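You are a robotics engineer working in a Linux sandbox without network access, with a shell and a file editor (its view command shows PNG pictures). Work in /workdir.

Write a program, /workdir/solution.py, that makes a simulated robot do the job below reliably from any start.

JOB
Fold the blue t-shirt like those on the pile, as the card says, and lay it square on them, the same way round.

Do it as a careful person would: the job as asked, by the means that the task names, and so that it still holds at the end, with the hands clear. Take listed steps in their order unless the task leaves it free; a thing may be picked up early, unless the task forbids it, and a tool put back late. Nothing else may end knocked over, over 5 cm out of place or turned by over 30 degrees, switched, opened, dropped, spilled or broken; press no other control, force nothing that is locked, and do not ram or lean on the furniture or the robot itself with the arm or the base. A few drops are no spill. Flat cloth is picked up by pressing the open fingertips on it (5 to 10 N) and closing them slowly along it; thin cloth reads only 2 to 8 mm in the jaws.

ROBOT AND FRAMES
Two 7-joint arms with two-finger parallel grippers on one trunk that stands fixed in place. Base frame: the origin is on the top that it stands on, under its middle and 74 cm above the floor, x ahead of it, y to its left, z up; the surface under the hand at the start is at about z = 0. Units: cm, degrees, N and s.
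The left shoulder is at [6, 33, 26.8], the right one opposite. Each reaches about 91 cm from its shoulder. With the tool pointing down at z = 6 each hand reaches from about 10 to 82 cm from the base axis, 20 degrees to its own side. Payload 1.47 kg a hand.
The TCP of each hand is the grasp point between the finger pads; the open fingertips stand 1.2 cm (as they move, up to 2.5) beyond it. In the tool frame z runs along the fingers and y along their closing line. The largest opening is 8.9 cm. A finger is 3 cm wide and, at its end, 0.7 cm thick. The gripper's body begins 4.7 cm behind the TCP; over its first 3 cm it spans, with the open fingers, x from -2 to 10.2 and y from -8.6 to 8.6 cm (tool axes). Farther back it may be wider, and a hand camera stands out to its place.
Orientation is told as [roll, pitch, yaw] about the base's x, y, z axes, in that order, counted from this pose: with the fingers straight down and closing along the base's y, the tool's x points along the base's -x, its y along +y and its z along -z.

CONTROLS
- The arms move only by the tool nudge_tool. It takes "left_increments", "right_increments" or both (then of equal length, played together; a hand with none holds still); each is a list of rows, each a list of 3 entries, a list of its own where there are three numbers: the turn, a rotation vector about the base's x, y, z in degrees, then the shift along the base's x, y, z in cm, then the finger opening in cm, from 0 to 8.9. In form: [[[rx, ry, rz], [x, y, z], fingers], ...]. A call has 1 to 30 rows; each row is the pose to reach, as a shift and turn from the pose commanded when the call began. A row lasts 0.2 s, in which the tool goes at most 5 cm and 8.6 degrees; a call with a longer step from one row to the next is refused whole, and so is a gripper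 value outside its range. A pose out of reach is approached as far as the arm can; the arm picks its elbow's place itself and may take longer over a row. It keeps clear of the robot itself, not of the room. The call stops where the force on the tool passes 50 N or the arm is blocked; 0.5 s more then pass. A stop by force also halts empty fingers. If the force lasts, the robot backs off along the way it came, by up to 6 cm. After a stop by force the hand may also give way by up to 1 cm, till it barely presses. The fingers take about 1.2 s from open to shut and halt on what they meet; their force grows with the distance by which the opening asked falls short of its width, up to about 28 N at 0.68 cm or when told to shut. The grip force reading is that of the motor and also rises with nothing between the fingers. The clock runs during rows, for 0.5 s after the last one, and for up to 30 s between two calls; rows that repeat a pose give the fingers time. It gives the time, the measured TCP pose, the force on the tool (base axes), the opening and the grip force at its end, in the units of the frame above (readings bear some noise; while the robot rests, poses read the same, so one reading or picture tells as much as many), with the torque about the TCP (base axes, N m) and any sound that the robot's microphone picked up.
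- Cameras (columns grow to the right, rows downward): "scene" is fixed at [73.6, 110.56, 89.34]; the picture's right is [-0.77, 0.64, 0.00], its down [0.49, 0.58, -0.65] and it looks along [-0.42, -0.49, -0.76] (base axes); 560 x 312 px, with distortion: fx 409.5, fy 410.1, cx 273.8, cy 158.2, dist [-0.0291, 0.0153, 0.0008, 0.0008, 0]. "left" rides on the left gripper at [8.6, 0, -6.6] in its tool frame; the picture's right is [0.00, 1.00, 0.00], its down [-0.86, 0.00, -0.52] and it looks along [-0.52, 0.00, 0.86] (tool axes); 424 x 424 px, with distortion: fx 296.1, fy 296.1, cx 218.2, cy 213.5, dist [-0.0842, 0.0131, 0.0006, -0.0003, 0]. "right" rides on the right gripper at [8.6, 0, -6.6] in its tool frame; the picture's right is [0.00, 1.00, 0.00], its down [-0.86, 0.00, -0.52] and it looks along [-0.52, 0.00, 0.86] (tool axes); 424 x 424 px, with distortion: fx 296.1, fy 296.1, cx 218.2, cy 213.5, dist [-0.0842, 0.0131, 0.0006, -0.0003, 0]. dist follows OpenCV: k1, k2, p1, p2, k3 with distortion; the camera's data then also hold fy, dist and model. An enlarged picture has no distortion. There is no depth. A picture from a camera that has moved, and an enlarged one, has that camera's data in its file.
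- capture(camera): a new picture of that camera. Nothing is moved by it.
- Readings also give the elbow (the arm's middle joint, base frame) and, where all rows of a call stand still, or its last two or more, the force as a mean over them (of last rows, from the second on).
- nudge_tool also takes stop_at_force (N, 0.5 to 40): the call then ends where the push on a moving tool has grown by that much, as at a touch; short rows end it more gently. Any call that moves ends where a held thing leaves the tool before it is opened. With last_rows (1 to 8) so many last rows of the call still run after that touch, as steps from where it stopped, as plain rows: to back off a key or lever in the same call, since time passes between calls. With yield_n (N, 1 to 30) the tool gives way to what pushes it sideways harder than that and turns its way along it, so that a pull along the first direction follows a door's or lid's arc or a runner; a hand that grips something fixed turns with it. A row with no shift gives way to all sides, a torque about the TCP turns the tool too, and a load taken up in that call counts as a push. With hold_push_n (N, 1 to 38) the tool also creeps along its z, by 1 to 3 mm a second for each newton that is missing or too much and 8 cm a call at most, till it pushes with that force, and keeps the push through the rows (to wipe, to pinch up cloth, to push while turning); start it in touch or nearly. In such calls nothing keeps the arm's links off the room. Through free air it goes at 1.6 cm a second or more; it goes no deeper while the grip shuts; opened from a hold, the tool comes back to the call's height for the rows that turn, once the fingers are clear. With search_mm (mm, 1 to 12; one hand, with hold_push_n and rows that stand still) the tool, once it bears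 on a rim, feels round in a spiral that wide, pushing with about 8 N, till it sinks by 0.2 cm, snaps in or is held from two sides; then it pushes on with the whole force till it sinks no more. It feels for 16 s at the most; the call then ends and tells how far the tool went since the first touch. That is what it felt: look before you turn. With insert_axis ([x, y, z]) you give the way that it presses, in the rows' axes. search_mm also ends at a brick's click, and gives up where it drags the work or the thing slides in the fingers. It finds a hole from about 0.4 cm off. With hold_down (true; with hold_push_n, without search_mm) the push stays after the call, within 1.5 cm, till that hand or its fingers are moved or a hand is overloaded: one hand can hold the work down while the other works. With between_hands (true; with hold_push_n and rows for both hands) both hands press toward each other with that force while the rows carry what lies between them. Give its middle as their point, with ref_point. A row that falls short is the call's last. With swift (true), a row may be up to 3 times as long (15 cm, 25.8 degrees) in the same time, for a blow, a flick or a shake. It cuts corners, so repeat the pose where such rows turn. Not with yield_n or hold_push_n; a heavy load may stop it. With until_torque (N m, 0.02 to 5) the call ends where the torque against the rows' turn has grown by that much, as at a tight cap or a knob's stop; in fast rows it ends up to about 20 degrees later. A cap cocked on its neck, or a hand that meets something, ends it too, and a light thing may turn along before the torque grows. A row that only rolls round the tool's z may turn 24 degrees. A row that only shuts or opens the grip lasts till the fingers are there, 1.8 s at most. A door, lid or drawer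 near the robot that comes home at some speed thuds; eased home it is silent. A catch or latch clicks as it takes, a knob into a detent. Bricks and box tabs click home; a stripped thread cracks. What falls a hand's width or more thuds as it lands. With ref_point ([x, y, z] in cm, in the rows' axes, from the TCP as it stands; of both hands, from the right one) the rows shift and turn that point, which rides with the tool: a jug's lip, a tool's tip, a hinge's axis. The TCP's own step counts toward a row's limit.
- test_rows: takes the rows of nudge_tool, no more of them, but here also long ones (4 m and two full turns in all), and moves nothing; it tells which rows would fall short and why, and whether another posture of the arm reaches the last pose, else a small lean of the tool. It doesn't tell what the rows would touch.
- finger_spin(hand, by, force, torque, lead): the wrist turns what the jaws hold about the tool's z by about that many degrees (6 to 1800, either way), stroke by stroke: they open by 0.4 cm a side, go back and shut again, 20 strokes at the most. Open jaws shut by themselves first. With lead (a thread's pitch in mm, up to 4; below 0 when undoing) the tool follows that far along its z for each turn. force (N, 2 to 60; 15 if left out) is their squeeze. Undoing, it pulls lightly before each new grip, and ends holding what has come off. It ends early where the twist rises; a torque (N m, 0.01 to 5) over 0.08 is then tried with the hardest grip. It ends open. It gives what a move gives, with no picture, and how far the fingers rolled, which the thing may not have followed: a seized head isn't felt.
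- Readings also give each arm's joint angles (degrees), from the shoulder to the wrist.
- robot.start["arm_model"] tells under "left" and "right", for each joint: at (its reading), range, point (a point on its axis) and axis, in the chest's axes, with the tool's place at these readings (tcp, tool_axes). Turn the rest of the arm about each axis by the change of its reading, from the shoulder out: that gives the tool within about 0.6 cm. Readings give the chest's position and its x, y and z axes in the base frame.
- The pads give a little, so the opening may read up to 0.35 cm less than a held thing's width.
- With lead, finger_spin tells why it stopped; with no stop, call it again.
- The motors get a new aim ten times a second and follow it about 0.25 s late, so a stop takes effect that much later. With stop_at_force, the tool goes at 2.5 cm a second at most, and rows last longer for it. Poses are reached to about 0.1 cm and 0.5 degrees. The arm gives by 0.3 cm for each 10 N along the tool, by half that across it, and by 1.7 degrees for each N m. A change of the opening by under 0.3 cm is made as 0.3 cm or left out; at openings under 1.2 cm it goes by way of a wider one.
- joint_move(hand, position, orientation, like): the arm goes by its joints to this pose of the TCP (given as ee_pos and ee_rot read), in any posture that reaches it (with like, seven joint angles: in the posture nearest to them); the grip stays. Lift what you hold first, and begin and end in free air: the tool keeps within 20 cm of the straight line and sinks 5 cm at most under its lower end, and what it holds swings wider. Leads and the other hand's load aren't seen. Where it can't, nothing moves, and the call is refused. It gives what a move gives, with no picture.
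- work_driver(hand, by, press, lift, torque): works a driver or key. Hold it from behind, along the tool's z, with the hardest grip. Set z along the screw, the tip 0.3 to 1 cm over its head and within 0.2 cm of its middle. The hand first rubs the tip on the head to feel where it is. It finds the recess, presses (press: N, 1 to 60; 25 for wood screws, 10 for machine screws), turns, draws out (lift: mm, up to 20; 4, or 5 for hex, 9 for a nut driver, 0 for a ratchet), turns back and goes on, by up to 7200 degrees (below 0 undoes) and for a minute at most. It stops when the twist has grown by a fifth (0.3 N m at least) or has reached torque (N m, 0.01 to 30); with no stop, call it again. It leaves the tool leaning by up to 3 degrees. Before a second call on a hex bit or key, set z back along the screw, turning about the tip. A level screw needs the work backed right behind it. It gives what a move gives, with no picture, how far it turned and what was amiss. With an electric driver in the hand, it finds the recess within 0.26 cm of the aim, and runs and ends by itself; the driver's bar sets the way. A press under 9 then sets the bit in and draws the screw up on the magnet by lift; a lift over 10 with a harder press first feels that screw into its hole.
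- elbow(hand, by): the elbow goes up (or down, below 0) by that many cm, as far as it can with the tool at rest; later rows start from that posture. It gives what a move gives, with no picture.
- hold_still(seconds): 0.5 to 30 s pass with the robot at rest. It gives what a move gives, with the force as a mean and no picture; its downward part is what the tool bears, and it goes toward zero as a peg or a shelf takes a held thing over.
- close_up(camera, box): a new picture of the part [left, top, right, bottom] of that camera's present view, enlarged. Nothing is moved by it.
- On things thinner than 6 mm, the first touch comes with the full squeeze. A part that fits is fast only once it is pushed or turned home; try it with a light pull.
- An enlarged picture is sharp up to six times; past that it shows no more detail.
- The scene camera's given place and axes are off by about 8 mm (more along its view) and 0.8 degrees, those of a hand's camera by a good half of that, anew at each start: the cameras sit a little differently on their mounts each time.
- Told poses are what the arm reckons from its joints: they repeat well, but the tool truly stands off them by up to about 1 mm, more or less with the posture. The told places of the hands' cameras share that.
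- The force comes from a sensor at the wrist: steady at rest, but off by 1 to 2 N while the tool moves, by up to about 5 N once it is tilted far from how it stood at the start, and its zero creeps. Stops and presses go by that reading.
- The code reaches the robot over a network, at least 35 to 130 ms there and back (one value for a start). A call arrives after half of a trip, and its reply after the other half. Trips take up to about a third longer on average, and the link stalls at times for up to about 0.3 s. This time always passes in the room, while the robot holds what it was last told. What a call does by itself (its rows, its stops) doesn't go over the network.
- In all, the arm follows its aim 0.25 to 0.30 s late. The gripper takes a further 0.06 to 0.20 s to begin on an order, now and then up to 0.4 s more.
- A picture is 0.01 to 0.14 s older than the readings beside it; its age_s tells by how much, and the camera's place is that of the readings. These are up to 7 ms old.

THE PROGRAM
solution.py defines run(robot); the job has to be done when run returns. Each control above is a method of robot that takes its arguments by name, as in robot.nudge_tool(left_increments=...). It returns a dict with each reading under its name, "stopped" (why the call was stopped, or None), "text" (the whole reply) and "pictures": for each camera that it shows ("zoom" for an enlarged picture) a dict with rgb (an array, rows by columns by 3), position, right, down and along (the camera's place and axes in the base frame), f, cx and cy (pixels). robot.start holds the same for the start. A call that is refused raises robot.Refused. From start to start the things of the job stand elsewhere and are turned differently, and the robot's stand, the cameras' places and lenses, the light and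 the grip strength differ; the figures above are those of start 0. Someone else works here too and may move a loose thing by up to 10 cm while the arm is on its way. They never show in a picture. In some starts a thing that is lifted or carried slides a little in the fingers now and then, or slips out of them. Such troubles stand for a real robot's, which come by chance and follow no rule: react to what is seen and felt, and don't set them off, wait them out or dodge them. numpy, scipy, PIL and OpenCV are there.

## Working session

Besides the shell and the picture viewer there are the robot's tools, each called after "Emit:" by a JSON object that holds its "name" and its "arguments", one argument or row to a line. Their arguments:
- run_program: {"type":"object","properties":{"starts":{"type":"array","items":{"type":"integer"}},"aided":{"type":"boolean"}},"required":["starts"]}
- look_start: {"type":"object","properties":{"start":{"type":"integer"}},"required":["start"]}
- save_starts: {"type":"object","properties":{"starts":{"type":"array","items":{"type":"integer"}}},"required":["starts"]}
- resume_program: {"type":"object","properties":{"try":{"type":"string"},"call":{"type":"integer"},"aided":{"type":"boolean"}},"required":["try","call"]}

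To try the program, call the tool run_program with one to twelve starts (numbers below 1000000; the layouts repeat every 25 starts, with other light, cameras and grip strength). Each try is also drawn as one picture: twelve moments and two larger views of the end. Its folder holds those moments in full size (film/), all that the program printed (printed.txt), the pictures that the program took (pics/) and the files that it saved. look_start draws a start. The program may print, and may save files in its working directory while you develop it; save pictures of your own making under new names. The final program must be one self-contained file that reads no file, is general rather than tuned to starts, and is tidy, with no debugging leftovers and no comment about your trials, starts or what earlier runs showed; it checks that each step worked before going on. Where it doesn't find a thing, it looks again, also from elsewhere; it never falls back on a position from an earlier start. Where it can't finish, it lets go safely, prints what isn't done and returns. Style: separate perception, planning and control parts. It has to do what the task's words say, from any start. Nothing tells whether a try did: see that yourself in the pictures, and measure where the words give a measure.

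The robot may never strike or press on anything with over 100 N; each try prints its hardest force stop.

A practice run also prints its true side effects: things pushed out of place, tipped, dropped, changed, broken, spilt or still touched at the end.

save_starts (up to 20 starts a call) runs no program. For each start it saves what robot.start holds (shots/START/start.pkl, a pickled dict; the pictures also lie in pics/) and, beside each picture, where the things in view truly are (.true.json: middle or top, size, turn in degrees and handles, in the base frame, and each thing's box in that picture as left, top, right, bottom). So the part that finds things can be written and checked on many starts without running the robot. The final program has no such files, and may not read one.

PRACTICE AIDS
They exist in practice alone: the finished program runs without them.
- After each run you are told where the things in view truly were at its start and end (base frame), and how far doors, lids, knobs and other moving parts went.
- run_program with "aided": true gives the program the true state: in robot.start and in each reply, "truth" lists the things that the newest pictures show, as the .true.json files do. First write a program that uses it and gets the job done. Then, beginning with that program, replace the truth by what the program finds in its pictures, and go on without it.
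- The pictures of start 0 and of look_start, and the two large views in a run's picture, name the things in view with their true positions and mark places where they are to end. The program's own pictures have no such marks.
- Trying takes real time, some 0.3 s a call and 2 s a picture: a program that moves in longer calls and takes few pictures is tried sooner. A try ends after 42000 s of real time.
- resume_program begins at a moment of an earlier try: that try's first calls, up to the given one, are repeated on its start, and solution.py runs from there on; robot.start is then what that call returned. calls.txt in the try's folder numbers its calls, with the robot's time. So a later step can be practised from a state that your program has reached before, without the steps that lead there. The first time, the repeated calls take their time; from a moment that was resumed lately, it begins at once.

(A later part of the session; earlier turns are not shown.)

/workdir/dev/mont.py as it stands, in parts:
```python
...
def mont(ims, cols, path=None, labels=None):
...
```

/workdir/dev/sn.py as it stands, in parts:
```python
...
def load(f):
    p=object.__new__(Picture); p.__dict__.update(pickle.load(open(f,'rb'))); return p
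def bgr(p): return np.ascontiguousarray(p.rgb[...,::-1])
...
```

```bash
cd /workdir && cat dev/e4.py dev/e5.py dev/e7.py; ls -la . dev src runs
```

```text
def run(robot):
    j=Job(robot); a=j.arms; j.survey(); Xe,Y0,Yp=j.Xe,j.Y0,j.Yp
    P=j.top('ref')
    k=complex(*(P[3]-P[2])[:2])/(16+9.1j); k/=abs(k)
    first=(42.4+16.8j) if (a.angle<-20 and Yp<55) else (22.5+5.2j)
    z=(first-(27.2+8.9j))*k+complex(*P[2][:2]); tip=np.array([z.real,z.imag])
    for rnd in range(2):
        a.move({'left':Aim([Xe-24,Yp+18,42],75,8.9,15)})
        j.pinch({'right':(tip,90)})
        a.move({'right':Aim(at(tip,20))},{'right':Aim([Xe-20,Yp-10,80])},{'right':Aim([Xe-17,Yp-38,50]),'speed':18})
        snap('tail',a.picture('left')); P=truth(a,'tail'); a.picture('scene')
        held=np.argmax(P[:4,2]); i=np.argmax(P[:4,1]-3*P[:4,2]); log('held',held,'tail',i)
        t=P[i,:2]+1.5*unit(a.tip('right')[:2]-P[i,:2])
        j.pinch({'left':(t,75)})
        ckpt(j,'diag')
        span=74 if np.linalg.norm(P[held]-a.tip('right'))<5 else 54
        a.move({'left':Aim(at(t,20))},{'left':Aim([Xe-4,Y0-2+span,52],90),'right':Aim([Xe-4,Y0-2,52],90)})
        a.move({'left':Aim([Xe-4,Y0-2+span+12,52],90),'speed':2.5},stop_at_force=1.5)
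        a.picture('scene'); a.picture('left'); truth(a,'taut')
        yl=a.tip('left')[1]-1
        a.move({'left':Aim([Xe-40,yl,24]),'right':Aim([max(Xe-40,8),Y0-2,24])},{'left':Aim([Xe-36,yl,7]),'right':Aim([max(Xe-36,14),Y0,4])})
        j.release(HANDS)
        P=j.top('diag')
        if i>1: return
        opp=int(np.argmax(P[2:4,0]))+2
        log('next',opp)
        tip=P[opp,:2]+[-1.5,0]
        if i==0: break
    ckpt(j,'diaglaid')
    t=P[i,:2]+[0.5,-1.5]
    j.pinch({'left':(t,90),'right':(tip,90)})
    a.move({'left':Aim(at(t,25)),'right':Aim(at(tip,35))},{'left':Aim([Xe-15,Y0+45,60]),'right':Aim([Xe-5,Y0-5,73])},{'left':Aim([Xe+5,Y0+42,60]),'right':Aim([Xe+12,Y0-9,73])})
    a.picture('scene'); truth(a,'hang')
    a.move({'left':Aim([Xe+7,Y0+61,35]),'right':Aim([Xe+7,Y0+9,47])},{'left':Aim([Xe-40,Y0+61,20]),'right':Aim([Xe-40,Y0+9,32])})
    a.picture('scene'); snap('hold',a.picture('left')); truth(a,'drag')
    a.move({'left':Aim([Xe-40,Y0+61,12]),'right':Aim([Xe-40,Y0+9,22])},{'left':Aim([Xe-32,Y0+61,6]),'right':Aim([Xe-20,Y0+9,3])})
    j.release(HANDS)
    P=j.top('side'); ckpt(j,'side')
def pinch2(j,spots,force=5):
    a=j.arms
    a.move({h:Aim(at(p,14),y,o,l) for h,(p,y,o,l) in spots.items()},{h:Aim(at(v[0],j.floor(v[0])+2.2)) for h,v in spots.items()})
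    for h,v in spots.items():
        a.move({h:Aim(at(v[0],-0.3)),'speed':2.5},stop_at_force=force)
    a.move({h:Aim(a.aims[h].tip-0.12*UP) for h in spots},{h:Aim(opening=0) for h in spots})
def frame(P,hem):
    d=P[hem,:2]-P[4,:2]
    ang=bearing(d)+np.degrees(np.arcsin(22.5/np.linalg.norm(d)))
    return Placement(P[4,:2]-1.2*heading(ang),ang-90)
def run(robot):
    j=Job(robot); a=j.arms
    try: log('read',open('/workdir/NOTES.md').read()[:20],os.getcwd(),time.ctime())
    except Exception as e: log('noread',e,os.getcwd(),time.ctime())
    zero=robot.start['left_ee_pos'][2]>15
    if zero: a.set_frame(0.29); j.Xe=62.26; j.pile=Placement([40.4,70.4],-5.4); j.Y0=-12.1; F1=17
    else: a.set_frame(-45.27); j.Xe=35.53; j.pile=Placement([10.6,85.3],1.0); j.Y0=6; F1=-3
    Xe,Y0=j.Xe,j.Y0
    for h in HANDS: a.aims[h]=Aim(a.tip(h),90,0,0)
    yr=Y0+13; yh=yr if zero else 26
    if not zero: a.move({'left':Aim(a.tip('left')+20*UP),'right':Aim(a.tip('right')+30*UP)})
    a.move({'left':Aim([Xe-12,yh+44,56]),'right':Aim([Xe-8,yh,74])},{'left':Aim([Xe+8,yh+44,52]),'right':Aim([Xe+10,yh-2,70])},{'left':Aim([Xe+7,yr+51,26]),'right':Aim([Xe+7,yr,37])})
    a.move({'left':Aim([Xe+7,yr+56,25]),'speed':2.5},stop_at_force=1.0)
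    a.picture('scene'); truth(a,'hang'); yl=a.tip('left')[1]-0.7
    a.move({'left':Aim([Xe+3,yl,9]),'right':Aim([Xe+3,yr,21])},{'left':Aim([F1-2,yl,8]),'right':Aim([F1-3,yr,21]),'speed':15})
    a.picture('scene'); snap('hold',a.picture('left')); snap('hold',a.picture('right')); P=truth(a,'drag')
    S=frame(P,1); log('frame',S.origin,S.angle)
    a.move({'left':Aim(at(S.outer([-12,63]),6)),'right':Aim(at(S.outer([-10,13]),15))},{'left':Aim(at(S.outer([-7,63]),2)),'right':Aim(at(S.outer([6,13]),2.5)),'speed':15})
    j.release(HANDS)
    P=j.top('flap1'); S=frame(P,1); log('frame',S.origin,S.angle)
    if P[2,2]<-1 or P[2,0]>Xe:
        p=S.outer([30,14]); p[0]=Xe-2
        pinch2(j,{'right':(p,0,5,0)})
        a.move({'right':Aim(at(p,8))},{'right':Aim(at(p+[P[2,2]-5,0],5))}); j.release(['right'])
        P=j.top('pre')
    tb=P[2,:2]+1.5*unit(S.outer([20,13])-P[2,:2]); hb=P[1,:2]+[-1.3,-1.3]
    pinch2(j,{'right':(tb,90,3.5,0),'left':(hb,90,3.5,0)})
    a.move({'left':Aim(at(S.outer([19,63.7]),5)),'right':Aim(at(S.outer([28,13]),14))},
           {'left':Aim(at(S.outer([14,63.7]),6.5)),'right':Aim(at(S.outer([14,13]),19))},
           {'left':Aim(at(S.outer([9.5,63.7]),5)),'right':Aim(at(S.outer([1,13]),13))},
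           {'left':Aim(at(S.outer([7,63.7]),2)),'right':Aim(at(S.outer([-5.5,13]),3))})
    a.picture('scene')
    j.release(HANDS)
    P=j.top('flap2')
    sg={'left':1,'right':-1} if zero else {'left':-1,'right':1}
    u=9.5 if zero else 12
    pinch2(j,{h:(S.outer([sg[h]*u,6]),0,6,[8*sg[h],0]) for h in HANDS})
    def both(v,z,sp=18,l=None): return {**{h:Aim(at(S.outer([sg[h]*u,v]),z),lean=None if l is None else [8*sg[h],l]) for h in HANDS},'speed':sp}
    a.move(both(7,15),both(8,29)); a.picture('scene'); snap('up',a.picture('left'))
    a.move(both(24,22)); a.picture('scene')
    a.move(both(36,11),both(40,4,l=15)); a.picture('scene')
    a.move({h:Aim(opening=5) for h in HANDS},both(43,14))
    P=j.top('pack')
    # one-hand drags
    p=S.outer([13,27]); pinch2(j,{'left':(p,90,6,0)})
    a.move({'left':Aim(at(p+[1,0],2.5))},{'left':Aim(at(p+[11,0],2.5)),'speed':8}); a.picture('scene'); j.release(['left'])
    P=j.top('drag1')
    p=S.outer([23,36]); pinch2(j,{'left':(p,90,6,0)})
    a.move({'left':Aim(at(p,3))},{'left':Aim(at(p+[-3,16],6),120),'speed':10},{'left':Aim(at(p+[-12,34],6.5),150),'speed':10}); a.picture('scene'); j.release(['left'])
    P=j.top('drag2')
def ext(o): return 1.3*(o/8.9)**3.3
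def pinch2(j,spots,force=5):
    a=j.arms
    a.move({h:Aim(at(p,14),y,o,l) for h,(p,y,o,l) in spots.items()},{h:Aim(at(v[0],j.floor(v[0])+2.2)) for h,v in spots.items()})
    for h,v in spots.items():
        a.move({h:Aim(at(v[0],-0.8)),'speed':2.5},stop_at_force=force)
    a.move({h:Aim(a.aims[h].tip+(0.5*ext(spots[h][2])-0.12)*UP) for h in spots},{h:Aim(opening=0) for h in spots})
def look(j,tag,x,y,park=True):
    a=j.arms
    st={'left':Aim([x,y,52],0,8.9,[-22,0])}
    if park: st['right']=j.park()
    a.move(st); p=a.picture('left'); snap(tag,p)
    u=np.clip(p.project([x,y,2]),130,294); z=a.close_up('left',[*(u-130),*(u+130)]); snap(tag+'z',z); truth(a,tag)
    xy=lattice((-20,45),(-10,110),0.3)
    pr=find_prints(p.colours(raised(xy,3.5)),xy,0.3); log('prints',[(q.origin,q.angle) for q in pr])
    return min(pr,key=lambda q:q.origin[1]),p
def run(robot):
    j=Job(robot); a=j.arms; log(time.ctime())
    a.set_frame(-45.27); j.Xe=35.53; j.pile=Placement([11.9,86.7],7.0); j.Y0=6
    a.aims={'left':Aim(a.tip('left'),0,8.9,[-18,0]),'right':j.park()}
    sg={'left':-1,'right':1}; c={'left':np.array([4.9,14.2]),'right':np.array([29.0,15.3])}
    pinch2(j,{h:(c[h],0,3.5,0) for h in HANDS})
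    m=(c['left']+c['right'])/2
    def both(p,z,l=0,ang=2.6,sp=18,w=12.6): return {**{h:Aim(at(p+sg[h]*w*heading(ang),z),lean=l*heading(ang+90)) for h in HANDS},'speed':sp}
    a.move(both(m,4),both(m+[3,-12],6,25,4,12),both(m+[3,-12],17,45,5,12)); a.picture('scene'); P=truth(a,'slid')
    d=heading(99); e=P[:2,:2].mean(0)+2*d
    a.move(both(e-42*d,17,65,6)); a.picture('scene')
    a.move(both(e-24*d,17.5,35,8)); a.picture('scene')
    a.move(both(e-8.5*d,18.5,25,9)); a.picture('scene'); truth(a,'over')
    a.move(both(e-2.5*d,10,25,9,12),both(e,2,25,9,12)); a.picture('scene')
    a.move({h:Aim(opening=2) for h in HANDS},both(e+5*d,1.7,25,9,8),both(e+5*d,14,0,9))
    q,p=look(j,'pack',17,42)
    f=q.outer([11,0]); g=np.array([20,10])
    a.move({'right':Aim(at(f,14),90,8.9,0)},{'right':Aim(at(f,2))}); a.move({'right':Aim(at(f,-1.5)),'speed':2.5},stop_at_force=2.5)
    z=a.tip('right')[2]
    a.move({'right':Aim(at(g,z),100),'speed':10},{'right':Aim(at(g,14))})
    q,p=look(j,'towed',19,22)
    sp={}
    for h,s in (('left',1),('right',-1)):
        t,o,sh=side_of(p,q,90*s,(6,13) if s>0 else (-13,-6),(8,20),2.0); o+=-np.tan(np.radians(t))*10.5*s; log('side',h,t,o,sh)
        if sh<0.3: o=13.8
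        sp[h]=(q.outer([-10.3,s*(o-1.7)]),q.angle+(0 if s>0 else 180),5.6,-25*s*q.axes[0])
    a.move({'left':Aim(at(sp['left'][0],20),*sp['left'][1:])})
    pinch2(j,sp); a.picture('scene')
    m=(sp['left'][0]+sp['right'][0])/2; w=np.linalg.norm(sp['left'][0]-m); a0=q.angle
    def hold(p,z,ang,pitch=0,sp=18): return {**{h:Aim(at(p+s*w*heading(ang+90),z),ang+(0 if s>0 else 180),lean=(pitch-25*s)*heading(ang)) for h,s in (('left',1),('right',-1))},'speed':sp}
    goal=j.pile.outer([-8.5,0])-[0,10.5]; pa=j.pile.angle; d=heading(pa)
    a.move(hold(m,8,a0),hold(m+14*q.axes[0],34,a0),hold(np.array([27,30]),37,-40),hold(np.array([28,50]),37,pa)); a.picture('scene'); truth(a,'hang')
    a.move(hold(goal+25*d-[0,2],35,pa,0,12),hold(goal+25*d-[0,2],31,pa,0,6)); a.picture('scene'); truth(a,'touch')
    a.move(hold(goal+11*d,23,pa,10,12),hold(goal+3*d,13,pa,20,12)); a.picture('scene'); snap('landz',a.picture('left'))
    a.move(hold(goal,5.6,pa,10,8)); a.picture('scene'); snap('landz',a.picture('left'))
    a.move({h:Aim(opening=3) for h in HANDS}); w+=5
    a.move({'left':hold(goal,6,pa,10,8)['left'],'right':hold(goal,4,pa,10,8)['right'],'speed':8},hold(goal,18,pa))
    q,p=look(j,'laid',12,76); a.picture('scene')
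    s=q.outer([-1,12.8]); g=j.pile.outer([1.1,12.8])
    pinch2(j,{'left':(s,q.angle,4,0)})
    a.move({'left':Aim(at(s,6))},{'left':Aim(at(g,6),pa),'speed':6}); j.release(['left'])
    look(j,'end',12,80,False); a.picture('scene')
.:
total 64
drwxr-xr-x  9 agent agent  4096 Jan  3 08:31 .
drwxr-xr-x 22 root  root   4096 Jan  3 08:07 ..
drwxr-xr-x  2 agent agent  4096 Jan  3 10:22 dev
drwxr-xr-x  2 agent agent  4096 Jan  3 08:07 pics
drwxr-xr-x 40 agent agent  4096 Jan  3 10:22 runs
drwxr-xr-x 27 agent agent  4096 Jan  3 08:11 shots
-rw-r--r--  1 agent agent 23816 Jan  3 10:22 solution.py
drwxr-xr-x  2 agent agent  4096 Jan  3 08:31 src
drwxr-xr-x  3 agent agent  4096 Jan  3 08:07 start0
drwxr-xr-x  2 agent agent  4096 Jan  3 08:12 v

dev:
total 96
drwxr-xr-x 2 agent agent 4096 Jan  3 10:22 .
drwxr-xr-x 9 agent agent 4096 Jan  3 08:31 ..
-rw-r--r-- 1 agent agent 2692 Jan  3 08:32 dbg.py
-rw-r--r-- 1 agent agent  558 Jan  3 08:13 e1.py
-rw-r--r-- 1 agent agent  581 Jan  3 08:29 e2.py
-rw-r--r-- 1 agent agent 2027 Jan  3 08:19 e3.py
-rw-r--r-- 1 agent agent 2196 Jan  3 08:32 e4.py
-rw-r--r-- 1 agent agent 3831 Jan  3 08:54 e5.py
-rw-r--r-- 1 agent agent 2239 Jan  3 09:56 e6.py
-rw-r--r-- 1 agent agent 3918 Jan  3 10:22 e7.py
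-rw-r--r-- 1 agent agent 2112 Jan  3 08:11 geo.py
-rw-r--r-- 1 agent agent 1720 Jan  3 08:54 job0.py
-rw-r--r-- 1 agent agent 1734 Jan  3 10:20 lay25.py
-rwxr-xr-x 1 agent agent  241 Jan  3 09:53 lg.sh
-rw-r--r-- 1 agent agent 6598 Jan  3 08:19 lib0.py
-rwxr-xr-x 1 agent agent  359 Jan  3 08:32 mk.sh
-rw-r--r-- 1 agent agent  503 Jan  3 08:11 mont.py
-rw-r--r-- 1 agent agent 1117 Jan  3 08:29 p1.py
-rw-r--r-- 1 agent agent  848 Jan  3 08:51 rect.py
-rw-r--r-- 1 agent agent  598 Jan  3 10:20 sc.py
-rw-r--r-- 1 agent agent  549 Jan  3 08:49 sn.py
-rw-r--r-- 1 agent agent  600 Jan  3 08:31 t1.py
-rw-r--r-- 1 agent agent  829 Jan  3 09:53 tops.py

runs:
total 160
drwxr-xr-x 40 agent agent 4096 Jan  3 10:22 .
drwxr-xr-x  9 agent agent 4096 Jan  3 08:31 ..
drwxr-xr-x  4 agent agent 4096 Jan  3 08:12 003_start1
drwxr-xr-x  4 agent agent 4096 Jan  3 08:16 004_start1
drwxr-xr-x  4 agent agent 4096 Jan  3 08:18 005_start0
drwxr-xr-x  4 agent agent 4096 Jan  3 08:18 005_start10
drwxr-xr-x  4 agent agent 4096 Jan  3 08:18 005_start11
drwxr-xr-x  4 agent agent 4096 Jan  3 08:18 005_start19
drwxr-xr-x  4 agent agent 4096 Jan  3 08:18 005_start23
drwxr-xr-x  4 agent agent 4096 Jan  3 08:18 005_start3
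drwxr-xr-x  4 agent agent 4096 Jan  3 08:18 005_start4
drwxr-xr-x  4 agent agent 4096 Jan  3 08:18 005_start5
drwxr-xr-x  4 agent agent 4096 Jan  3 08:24 006_start0
drwxr-xr-x  4 agent agent 4096 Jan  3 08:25 006_start11
drwxr-xr-x  4 agent agent 4096 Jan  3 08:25 006_start15
drwxr-xr-x  4 agent agent 4096 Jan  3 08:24 006_start19
drwxr-xr-x  4 agent agent 4096 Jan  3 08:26 006_start23
drwxr-xr-x  4 agent agent 4096 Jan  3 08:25 006_start4
drwxr-xr-x  4 agent agent 4096 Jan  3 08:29 007_start0
drwxr-xr-x  4 agent agent 4096 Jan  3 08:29 007_start10
drwxr-xr-x  4 agent agent 4096 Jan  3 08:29 007_start13
drwxr-xr-x  4 agent agent 4096 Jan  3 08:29 007_start15
drwxr-xr-x  4 agent agent 4096 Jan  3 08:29 007_start18
drwxr-xr-x  4 agent agent 4096 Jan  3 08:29 007_start19
drwxr-xr-x  4 agent agent 4096 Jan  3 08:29 007_start22
drwxr-xr-x  4 agent agent 4096 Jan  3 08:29 007_start23
drwxr-xr-x  4 agent agent 4096 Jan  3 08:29 007_start3
drwxr-xr-x  4 agent agent 4096 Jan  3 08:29 007_start31
drwxr-xr-x  4 agent agent 4096 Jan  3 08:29 007_start36
drwxr-xr-x  4 agent agent 4096 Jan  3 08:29 007_start8
drwxr-xr-x  4 agent agent 4096 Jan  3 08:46 008_start0
drwxr-xr-x  4 agent agent 4096 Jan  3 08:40 008_start10
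drwxr-xr-x  4 agent agent 4096 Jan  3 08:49 008_start13
drwxr-xr-x  4 agent agent 4096 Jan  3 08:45 008_start19
drwxr-xr-x  4 agent agent 4096 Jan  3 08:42 008_start23
drwxr-xr-x  4 agent agent 4096 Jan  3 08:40 008_start6
drwxr-xr-x  4 agent agent 4096 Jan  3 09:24 009_start0
drwxr-xr-x  4 agent agent 4096 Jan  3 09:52 010_start19
drwxr-xr-x  4 agent agent 4096 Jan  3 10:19 011_start19
drwxr-xr-x  4 agent agent 4096 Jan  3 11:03 012_start19

src:
total 28
drwxr-xr-x 2 agent agent 4096 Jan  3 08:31 .
drwxr-xr-x 9 agent agent 4096 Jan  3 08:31 ..
-rw-r--r-- 1 agent agent 7141 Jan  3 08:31 a_base.py
-rw-r--r-- 1 agent agent 8345 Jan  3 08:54 c_control.py
```

```bash
cd /workdir && cat dev/tops.py dev/sc.py dev/sn.py dev/rect.py dev/mont.py; for r in runs/008_* runs/009* runs/01*; do echo $r; ls $r | tr '\n' ' '; echo; done; python dev/lay25.py
```

```text
import sys,re; sys.path[:0]=['/workdir/dev']
from rect import *
def groups(d):
    out=[]
    for f in sorted(glob.glob(d+'/snap*.pkl')):
        t=f.split('/')[-1].split('_',1)[1][:-4]
        if out and t==out[-1][0]+'z': out[-1][1].append(f)
        else: out.append((t,[f]))
    return [g for g in out if len(g[1])>1]
if __name__=='__main__':
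    cols=int(sys.argv[1]); step=float(sys.argv[2]); pat=sys.argv[3]; ims=[];names=[]
    for d in [x for g in sys.argv[4:] for x in sorted(glob.glob(g))]:
        for t,fs in groups(d):
            if not re.search(pat,t): continue
            ps=[load(f) for f in fs]; x,y=ps[0].position[:2]
            ims.append(rect(ps,(round(x-40),round(x+20)),(round(y-42),round(y+54)),step,1.0,gain=1.4)); names.append(d.split('start')[-1]+' '+t)
    mont(ims,cols,'/workdir/v/a.png',names)
import sys,glob,cv2; sys.path[:0]=['/workdir/dev']
from sn import *
# sc.py COLS LAST RUN [x0 y0 x1 y1] : last scene pictures + zoom snaps
cols,last,d=int(sys.argv[1]),int(sys.argv[2]),sys.argv[3]
b=[int(v) for v in sys.argv[4:8]] or [110,32,480,312]
fs=sorted(glob.glob(d+'/pics/*scene.png'))[-last:]
k=424/(b[3]-b[1])
ims=[cv2.resize(cv2.imread(f)[b[1]:b[3],b[0]:b[2]],None,fx=k,fy=k,interpolation=cv2.INTER_CUBIC) for f in fs]
zs=sorted(glob.glob(d+'/snap*z.pkl'))
mont([cv2.convertScaleAbs(i,alpha=1.4) for i in ims]+[bgr(load(f)) for f in zs],cols,'/workdir/v/a.png',[f[-13:] for f in fs+zs])
import sys,glob,pickle; sys.path[:0]=['/workdir/dev','/workdir/src']
from a_base import *; from mont import mont
def load(f):
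    p=object.__new__(Picture); p.__dict__.update(pickle.load(open(f,'rb'))); return p
def bgr(p): return np.ascontiguousarray(p.rgb[...,::-1])
if __name__=='__main__':
    fs=[f for g in sys.argv[2:] for f in sorted(glob.glob(g))]
    mont([bgr(load(f)) if f.endswith('pkl') else cv2.imread(f) for f in fs],int(sys.argv[1]),'/workdir/v/a.png',[f.split('start')[-1].replace('snap','').replace('pics/','')[:-4] for f in fs])
import sys,glob; sys.path[:0]=['/workdir/dev','/workdir/src']
from sn import *
def rect(ps,xr,yr,step=0.125,z=0.5,grid=10,gain=1.6):
    xy=lattice(xr,yr,step); out=None
    for p in ps:
        c=p.colours(raised(xy,z))
        if out is None: out=c
        else:
            m=ndimage.binary_erosion(c.sum(-1)>0,iterations=3); out[m]=c[m]
    im=np.ascontiguousarray(np.clip(out*gain,0,255).astype(np.uint8)[...,::-1])
    if grid:
        for x in range(int(np.ceil(xr[0]/grid))*grid,int(xr[1]),grid):
            cv2.putText(im,str(x),(0,int((x-xr[0])/step)+4),0,0.4,(0,255,255))
            for y in range(int(np.ceil(yr[0]/grid))*grid,int(yr[1]),grid):
                cv2.drawMarker(im,(int((y-yr[0])/step),int((x-xr[0])/step)),(0,0,255),0,5)
                cv2.putText(im,str(y),(int((y-yr[0])/step)-8,10),0,0.4,(0,255,255))
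    return im
import cv2, numpy as np
def mont(ims, cols, path=None, labels=None):
    h=max(i.shape[0] for i in ims); w=max(i.shape[1] for i in ims)
    rows=(len(ims)+cols-1)//cols
    o=np.zeros((rows*h,cols*w,3),np.uint8)
    for k,i in enumerate(ims):
        if i.ndim==2: i=cv2.cvtColor(i,cv2.COLOR_GRAY2BGR)
        y,x=k//cols*h,k%cols*w
        o[y:y+i.shape[0],x:x+i.shape[1]]=i
        if labels: cv2.putText(o,str(labels[k]),(x+4,y+16),0,0.55,(0,255,255),2)
    if path: cv2.imwrite(path,o)
    return o
runs/008_start0
calls.txt ck_018_diag.pkl ck_028_diaglaid.pkl ck_043_side.pkl film film.png log.txt pics printed.txt snap00_ref.pkl snap01_refz.pkl snap02_refz.pkl snap03_tail.pkl snap04_diag.pkl snap05_diagz.pkl snap06_diagz.pkl snap07_hold.pkl snap08_side.pkl snap09_sidez.pkl snap10_sidez.pkl solution.py 
runs/008_start10
calls.txt ck_018_diag.pkl film film.png log.txt pics printed.txt snap00_ref.pkl snap01_refz.pkl snap02_refz.pkl snap03_tail.pkl snap04_diag.pkl snap05_diagz.pkl snap06_diagz.pkl solution.py 
runs/008_start13
calls.txt ck_017_diag.pkl ck_038_diag.pkl ck_048_diaglaid.pkl ck_063_side.pkl film film.png log.txt pics printed.txt snap00_ref.pkl snap01_refz.pkl snap02_refz.pkl snap03_tail.pkl snap04_diag.pkl snap05_diagz.pkl snap06_diagz.pkl snap07_tail.pkl snap08_diag.pkl snap09_diagz.pkl snap10_diagz.pkl snap11_hold.pkl snap12_side.pkl snap13_sidez.pkl snap14_sidez.pkl solution.py 
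runs/008_start19
calls.txt ck_018_diag.pkl ck_028_diaglaid.pkl ck_043_side.pkl film film.png log.txt pics printed.txt snap00_ref.pkl snap01_refz.pkl snap02_refz.pkl snap03_tail.pkl snap04_diag.pkl snap05_diagz.pkl snap06_diagz.pkl snap07_hold.pkl snap08_side.pkl snap09_sidez.pkl snap10_sidez.pkl solution.py 
runs/008_start23
calls.txt ck_018_diag.pkl film film.png log.txt pics printed.txt snap00_ref.pkl snap01_refz.pkl snap02_refz.pkl snap03_tail.pkl snap04_diag.pkl snap05_diagz.pkl snap06_diagz.pkl solution.py 
runs/008_start6
calls.txt ck_018_diag.pkl film film.png log.txt pics printed.txt snap00_ref.pkl snap01_refz.pkl snap02_refz.pkl snap03_tail.pkl snap04_diag.pkl snap05_diagz.pkl snap06_diagz.pkl solution.py 
runs/009_start0
calls.txt film film.png log.txt pics printed.txt snap00_hold.pkl snap01_hold.pkl snap02_flap1.pkl snap03_flap1z.pkl snap04_flap1z.pkl snap05_pre.pkl snap06_prez.pkl snap07_prez.pkl snap08_flap2.pkl snap09_flap2z.pkl snap10_flap2z.pkl snap11_up.pkl snap12_pack.pkl snap13_packz.pkl snap14_packz.pkl snap15_drag1.pkl snap16_drag1z.pkl snap17_drag1z.pkl snap18_drag2.pkl snap19_drag2z.pkl snap20_drag2z.pkl solution.py 
runs/010_start19
calls.txt film film.png log.txt pics printed.txt snap00_hold.pkl snap01_hold.pkl snap02_flap1.pkl snap03_flap1z.pkl snap04_flap1z.pkl snap05_pre.pkl snap06_prez.pkl snap07_prez.pkl snap08_flap2.pkl snap09_flap2z.pkl snap10_flap2z.pkl snap11_up.pkl snap12_pack.pkl snap13_packz.pkl snap14_packz.pkl snap15_drag1.pkl snap16_drag1z.pkl snap17_drag1z.pkl snap18_drag2.pkl snap19_drag2z.pkl snap20_drag2z.pkl solution.py 
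runs/011_start19
calls.txt film film.png log.txt pics printed.txt snap00_pack.pkl snap01_packz.pkl snap02_end.pkl snap03_endz.pkl solution.py 
runs/012_start19
calls.txt film film.png log.txt pics printed.txt snap00_pack.pkl snap01_packz.pkl snap02_towed.pkl snap03_towedz.pkl snap04_landz.pkl snap05_landz.pkl snap06_laid.pkl snap07_laidz.pkl snap08_end.pkl snap09_endz.pkl solution.py 
3 card only [-12.  87.]
4 card only [-19.  87.]
10 -45 [20. 53.] 1 R collar 61 fold 60 farfold 85 | L 48 67 33 card [-13.  60.] [34.0, 15.3, 21.3] heap [13. 20.] [28.6, 37.2, 2.0]
6 -45 [16. 57.] 3 R collar 65 fold 64 farfold 89 | L 48 65 31 card [-22.  59.] [34.0, 15.3, 21.3] heap [11. 22.] [28.6, 37.2, 2.0]
5 -45 [18. 58.] -2 R collar 67 fold 64 farfold 89 | L 52 68 33 card [-16.  60.] [34.0, 15.3, 21.3] heap [14. 17.] [28.6, 37.2, 2.0]
9 -45 [16. 60.] 2 R collar 69 fold 67 farfold 92 | L 52 68 34 card [-18.  59.] [34.0, 15.3, 21.3] heap [17. 27.] [28.6, 37.2, 2.0]
8 -45 [17. 62.] 3 R collar 70 fold 69 farfold 94 | L 53 69 35 card [-16.  72.] [34.0, 15.3, 21.3] heap [20. 33.] [28.6, 37.2, 2.0]
1 -45 [21. 62.] 4 R collar 69 fold 70 farfold 95 | L 56 73 39 card [-16.  63.] [34.0, 15.3, 21.3] heap [20. 30.] [28.6, 37.2, 2.0]
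7 -45 [19. 63.] -5 R collar 72 fold 68 farfold 93 | L 57 72 37 card [-16.  72.] [34.0, 15.3, 21.3] heap [15. 31.] [28.6, 37.2, 2.0]
12 -45 [15. 64.] 4 R collar 72 fold 71 farfold 96 | L 54 70 35 card [-20.  56.] [34.0, 15.3, 21.3] heap [15. 25.] [28.6, 37.2, 2.0]
20 -45 [18. 64.] -2 R collar 73 fold 70 farfold 95 | L 57 72 38 card [-19.  60.] [34.0, 15.3, 21.3] heap [18. 24.] [28.6, 37.2, 2.0]
24 -45 [14. 65.] 0 R collar 74 fold 71 farfold 96 | L 55 69 35 card [-19.  69.] [34.0, 15.3, 21.3] heap [16. 27.] [28.6, 37.2, 2.0]
2 -45 [22. 65.] 1 R collar 72 fold 72 farfold 97 | L 59 75 41 card [-13.  64.] [34.0, 15.3, 21.3] heap [14. 23.] [28.6, 37.2, 2.0]
13 -45 [12. 66.] 6 R collar 74 fold 74 farfold 98 | L 54 69 35 card [-21.  67.] [34.0, 15.3, 21.3] heap [ 8. 25.] [28.6, 37.2, 2.0]
16 -45 [21. 67.] 2 R collar 74 fold 75 farfold 99 | L 60 76 42 card [-11.  77.] [34.0, 15.3, 21.3] heap [19. 32.] [28.6, 37.2, 2.0]
14 -45 [14. 68.] -1 R collar 78 fold 74 farfold 99 | L 59 72 37 card [-22.  67.] [34.0, 15.3, 21.3] heap [16. 29.] [28.6, 37.2, 2.0]
22 -45 [20. 72.] 9 R collar 78 fold 81 farfold 106 | L 62 79 44 card [-13.  79.] [34.0, 15.3, 21.3] heap [23. 34.] [28.6, 37.2, 2.0]
17 -45 [13. 72.] -4 R collar 82 fold 77 farfold 102 | L 62 74 40 card [-21.  75.] [34.0, 15.3, 21.3] heap [10. 32.] [28.6, 37.2, 2.0]
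21 -45 [13. 78.] -3 R collar 88 fold 83 farfold 108 | L 67 78 44 card [-22.  82.] [34.0, 15.3, 21.3] heap [ 7. 42.] [28.6, 37.2, 2.0]
18 -45 [20. 78.] -1 R collar 86 fold 84 farfold 109 | L 70 83 49 card [-13.  76.] [34.0, 15.3, 21.3] heap [22. 41.] [28.6, 37.2, 2.0]
19 -45 [12. 85.] 2 R collar 93 fold 91 farfold 116 | L 72 84 50 card [-23.  90.] [34.0, 15.3, 21.3] heap [12. 40.] [28.6, 37.2, 2.0]
23 0 [35. 48.] 4 R collar 71 fold 83 farfold 104 | L 33 52 21 card None None heap [34. 17.] [28.6, 37.2, 2.0]
15 0 [28. 56.] -1 R collar 77 fold 84 farfold 107 | L 38 51 17 card None None heap [32. 23.] [28.6, 37.2, 2.0]
11 0 [29. 65.] 0 R collar 86 fold 93 farfold 116 | L 46 58 24 card None None heap [31. 28.] [28.6, 37.2, 2.0]
0 0 [40. 71.] -5 R collar 95 fold 102 farfold 125 | L 57 70 36 card None None heap [33. 39.] [28.6, 37.2, 2.0]
```

View /workdir/start0/pics/000_scene.png

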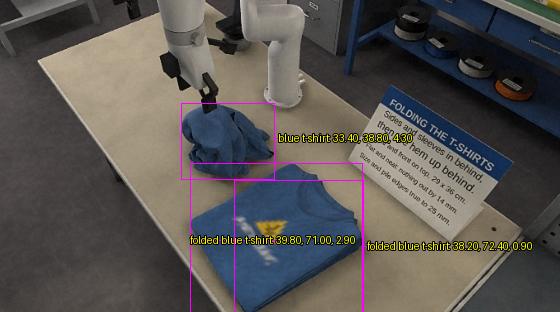

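```bash
cd /workdir && python dev/tops.py 3 0.2 'diag|side' 'runs/008*' && cp v/a.png v/b.png && python dev/tops.py 3 0.2 '.' 'runs/010*' 'runs/012*' && for s in 0 10 13 19 23 6; do echo == $s; grep -E 'TRUTH|held|next' runs/008_start$s/log.txt | cut -c1-200; done
```

```text
== 0
TRUTH ref [37.4 38.8  0.3] [40.7 34.6  0.2] [27.7 32.4  0.1] [27.7 50.8  0.1] [33.8 39.1  0.9] open 0.13 top 11.4 {}
TRUTH tail [40.3 39.9  0.4] [37.5 20.7 14.9] [40.5 23.6 43.5] [49.4 30.5  0.1] [38.1 29.2 22.4] open 0.08 top 52.7 {}
held 2 tail 0
TRUTH taut [58.1 50.1 52.9] [54.9 22.3 34.1] [ 58.5 -13.1  41.9] [60.4 27.7 12.2] [58.3 19.7 47.4] open 0.15 top 54.0 {}
TRUTH diag [28.6 50.   1.8] [15.3 22.4  0.4] [ 22.  -13.5   0.1] [47.6 27.8  1.5] [26.1 20.1  5. ] open 0.28 top 5.7 {}
next 3
TRUTH hang [65.8 31.4 61.6] [62.  27.5 19.8] [ 74.  -16.4   4.8] [ 74.4 -21.   73. ] [ 66.4 -23.2  38.5] open 0.13 top 74.1 {}
TRUTH drag [22.2 50.3 22.2] [45.  52.9  0.2] [63.1  5.1 -5.7] [22.3 -3.  31.7] [ 34.5 -11.4   1.7] open 0.6 top 33.1 {}
TRUTH side [30.8 50.6  0.8] [45.  53.   0.2] [63.8  5.2 -5.5] [44.5 -3.1  1.7] [ 35.  -12.5   0.2] open 0.62 top 4.6 {}
== 10
TRUTH ref [ 6.  25.6  0.3] [10.5 22.7  0.2] [-1.1 16.2  0.1] [-7.1 33.6  0.1] [ 2.5 24.7  0.9] open 0.13 top 11.4 {}
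TRUTH tail [ 1.6 12.   4.3] [ 6.9 21.   0.2] [ 2.3 24.6  0.4] [ 6.8  3.7 48.8] [16.6  6.6 15.6] open 0.15 top 51.2 {}
held 3 tail 2
#19 nudge real 77 t=47.1 | l [19.7 78.  51.9] F[-0.8 -0.1 -1.5] o0.37 q[12, 30, 14, 54, -12, 38, 43] | r [19.8  4.  52. ] F[-0.6  0.4  0. ] o0.0 q[40, -33, 7, 88, 13, 136, 38] stopped in row 26 (right
TRUTH taut [ 18.8  85.4 -27.9] [17.9 95.3 -4. ] [19.3 90.7 52.9] [ 22.1  80.4 -16.1] [25.5 94.1 18.2] open 0.06 top 53.5 {}
TRUTH diag [ -0.1  89.6 -73.9] [ -2.4  98.6 -73.9] [ 13.6  97.3 -72.3] [  3.8  83.7 -73.9] [  9.2 100.5 -73.3] open 0.12 top -62.8 {}
== 13
TRUTH ref [11.3 25.4  0.2] [14.5 21.1  0.2] [ 1.5 18.8  0.1] [ 1.6 37.2  0.1] [ 7.8 25.6  0.9] open 0.13 top 11.4 {}
#12 nudge real 75 t=33.5 | r [18.9 22.4 58.8] F[ 0.3 -0.1  0.2] o0.0 q[39, -2, 16, 55, 1, 109, 11] stopped in row 30 (right hand): the held thing left the tool; the commanded pose is now the measured 
TRUTH tail [19.6 26.7  0.1] [ 6.8 37.6  0.1] [24.5 30.   0.1] [11.2 19.6  6. ] [14.6 16.   1.3] open 0.15 top 14.5 {}
held 3 tail 1
TRUTH taut [29.4 74.5 14.6] [33.6 72.1 50.3] [30.1 73.3  7.6] [32.2 42.5  0.3] [37.6 68.6 -4.5] open 0.15 top 55.1 {}
TRUTH diag [18.9 72.7  4.1] [ 2.  70.9  6.2] [29.5 74.3  0.4] [32.7 42.2  0.3] [ 37.5  70.1 -10.6] open 0.3 top 11.1 {}
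next 3
TRUTH tail [18.2 20.1  0.5] [11.4 46.8  0.4] [23.3 28.   0.1] [19.9 14.1 49.8] [15.7 12.3 14. ] open 0.18 top 51.2 {}
held 3 tail 1
TRUTH taut [30.5 47.7 16.6] [33.2 85.  40.3] [33.6 64.1 15.2] [32.8  4.2 51.8] [33.5 29.4 23.7] open 0.11 top 53.2 {}
TRUTH diag [14.4 50.5  0.2] [-2.5 78.7  3.7] [20.8 63.9  4.1] [15.3  8.3  1. ] [12.2 29.9  0.2] open 0.38 top 8.2 {}
next 2
TRUTH hang [21.1 56.8 15.2] [19.5 55.1 54.6] [30.3 10.  67.2] [28.2 16.9  0.1] [26.6  2.7 33.1] open 0.1 top 68.6 {}
TRUTH drag [28.4 67.9  4.4] [-3.8 67.1 17.9] [-2.8 15.8 31.5] [11.8 18.4  0.1] [ 5.5 13.6  0.5] open 0.47 top 33.3 {}
TRUTH side [27.6 68.2  4.7] [14.2 54.7  4.5] [17.4 14.2  2. ] [12.  17.8  0.1] [ 7.2 11.9  0.2] open 0.43 top 7.2 {}
== 19
TRUTH ref [15.4 39.6  0.3] [18.2 34.9  0.2] [ 5.  34.3  0.1] [ 7.3 52.6  0.1] [12.  40.4  0.9] open 0.13 top 11.4 {}
TRUTH tail [13.3 48.6  0.2] [14.7 29.6 10. ] [16.3 31.2 39.3] [23.7 40.3  0.1] [13.1 36.8 17.9] open 0.1 top 50.6 {}
held 2 tail 0
TRUTH taut [31.4 67.6 52.3] [28.6 43.8 41.2] [31.2  5.3 41.3] [32.7 45.4 10.3] [33.2 38.1 46. ] open 0.15 top 53.8 {}
TRUTH diag [-1.4 67.4  0.6] [-0.1 42.6  1.3] [10.5  5.6  0.1] [20.9 45.8  2.3] [ 6.2 38.5  6.1] open 0.24 top 6.3 {}
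next 3
TRUTH hang [17.4 54.5 55.3] [16.8 54.5 13.4] [30.4  8.3  0.4] [28.8  8.6 66.6] [32.8  7.4 31.7] open 0.11 top 67.6 {}
TRUTH drag [-4.6 68.5 20.4] [11.9 64.2  0.2] [20.4 14.8  0.1] [-4.2 15.5 31.8] [ 9.7 10.9  0.9] open 0.41 top 32.8 {}
TRUTH side [ 5.7 68.1  0.2] [11.9 64.2  0.2] [20.4 14.9  0.1] [15.6 16.3  2.7] [10.3 11.2  0.2] open 0.41 top 4.5 {}
== 23
TRUTH ref [37.6 17.6  0.3] [42.1 14.7  0.2] [30.5  8.3  0.1] [24.6 25.8  0.1] [34.1 16.8  0.9] open 0.13 top 11.4 {}
TRUTH tail [37.4  1.7  0.2] [41.4 -8.3 13.2] [41.8 -6.4 42.1] [40.8 11.1  0.1] [28.5 -5.2 21. ] open 0.08 top 52.7 {}
held 2 tail 3
TRUTH taut [52.8  5.2  7.5] [ 54.5 -35.5  14.6] [ 54.8 -37.   43.2] [52.7 22.8 51.4] [50.8 -8.8 33.1] open 0.1 top 54.9 {}
TRUTH diag [45.2  4.8  0.3] [ 34.3 -36.3   0.2] [ 20.7 -36.2   0.7] [21.1 23.2  0.9] [11.3 -7.6  0.3] open 0.42 top 7.7 {}
== 6
TRUTH ref [14.5 21.7  0.3] [17.2 17.   0.2] [ 4.  16.4  0.1] [ 6.2 34.7  0.1] [10.9 22.4  0.9] open 0.13 top 11.4 {}
TRUTH tail [20.  14.3  2.9] [10.5 19.4  0.1] [17.3 23.3  0.1] [19.1  5.7 49.3] [28.6  3.8 15.3] open 0.13 top 51.3 {}
held 3 tail 2
#19 nudge real 81 t=42.9 | l [31.9 78.1 51.7] F[-0.4  0.4  0. ] o0.45 q[-10, 23, 17, 54, -10, 61, 49] | r [32.1  4.  51.9] F[ 0.1 -0.5 -0.2] o0.0 q[43, -29, -4, 88, -2, 120, -6] stopped in row 21 (rig
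TRUTH taut [36.2 74.8  1.3] [34.7 96.3  6.8] [33.2 97.7 50.3] [38.8 73.5 -7.7] [34.5 92.8 21.5] open 0.09 top 54.3 {}
TRUTH diag [35.7 75.3  1.3] [22.  92.7  0.2] [-0.9 93.4  0.2] [ 39.   77.9 -10.1] [18.4 92.9  3.4] open 0.22 top 8.0 {}
```

View /workdir/v/b.png

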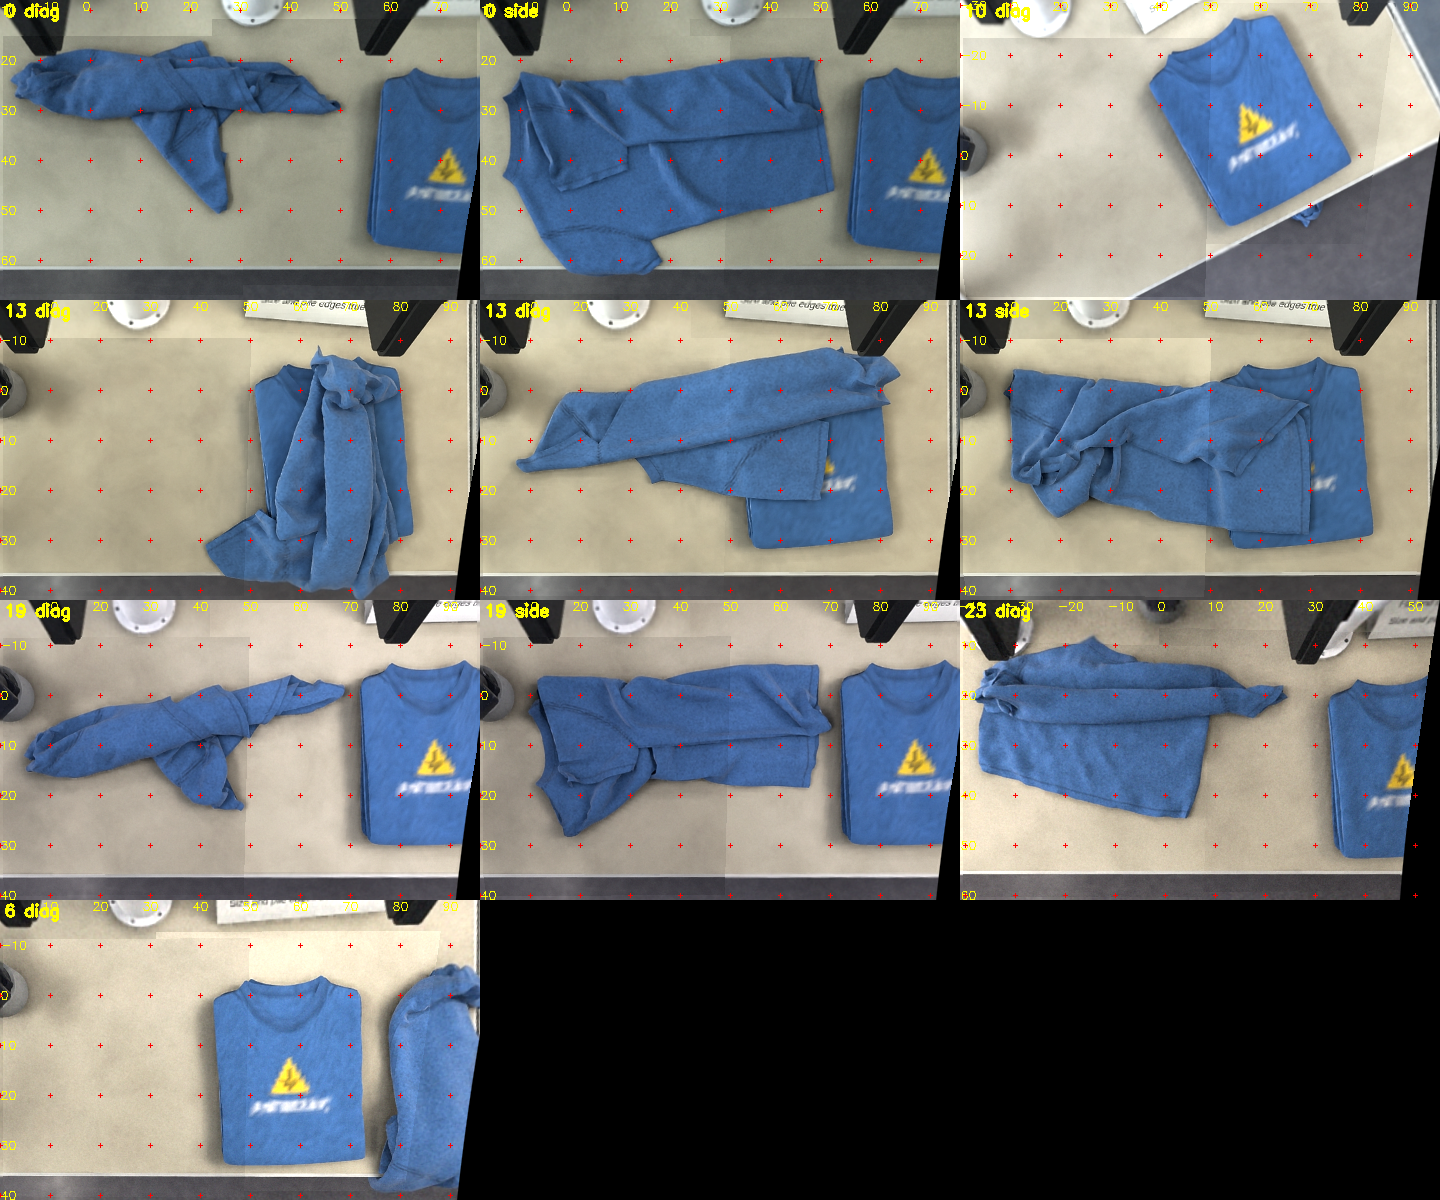

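View /workdir/v/a.png

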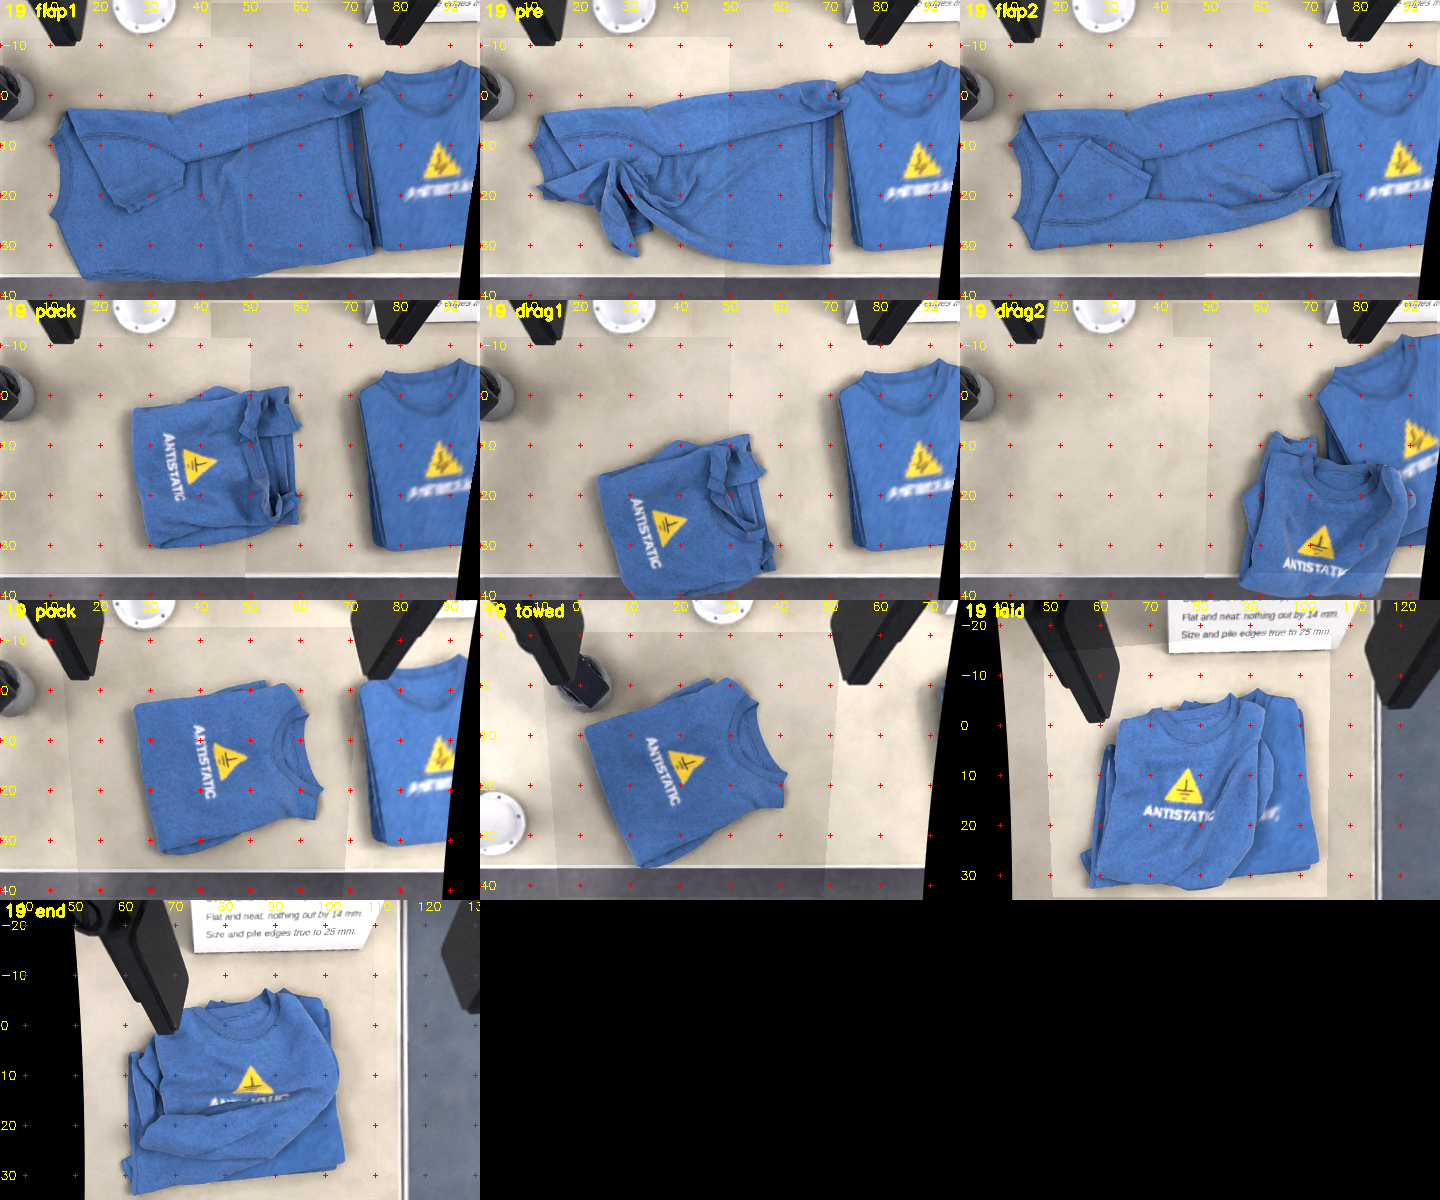

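```bash
cd /workdir && cat > dev/bb.py <<'E'
import sys; sys.path[:0]=['/workdir/dev']
from rect import *
d='runs/008_start13/'
ims=[]
for f in ['snap01_refz','snap05_diagz','snap09_diagz','snap13_sidez']:
    p=load(d+f+'.pkl'); print(p.rgb.shape,p.focal,p.position)
    ims.append(bgr(p))
mont(ims,2,'v/a.png')
E
python dev/bb.py
```

```text
(424, 424, 3) [535.9 535.9] [22.13108329 41.89245341 69.34      ]
(424, 424, 3) [535.6 535.6] [22.07451721 41.89192511 69.21      ]
(424, 424, 3) [535.5 535.5] [22.10927668 41.95589213 69.22      ]
(424, 424, 3) [535.6 535.6] [22.13888045 41.81474109 69.31      ]
```

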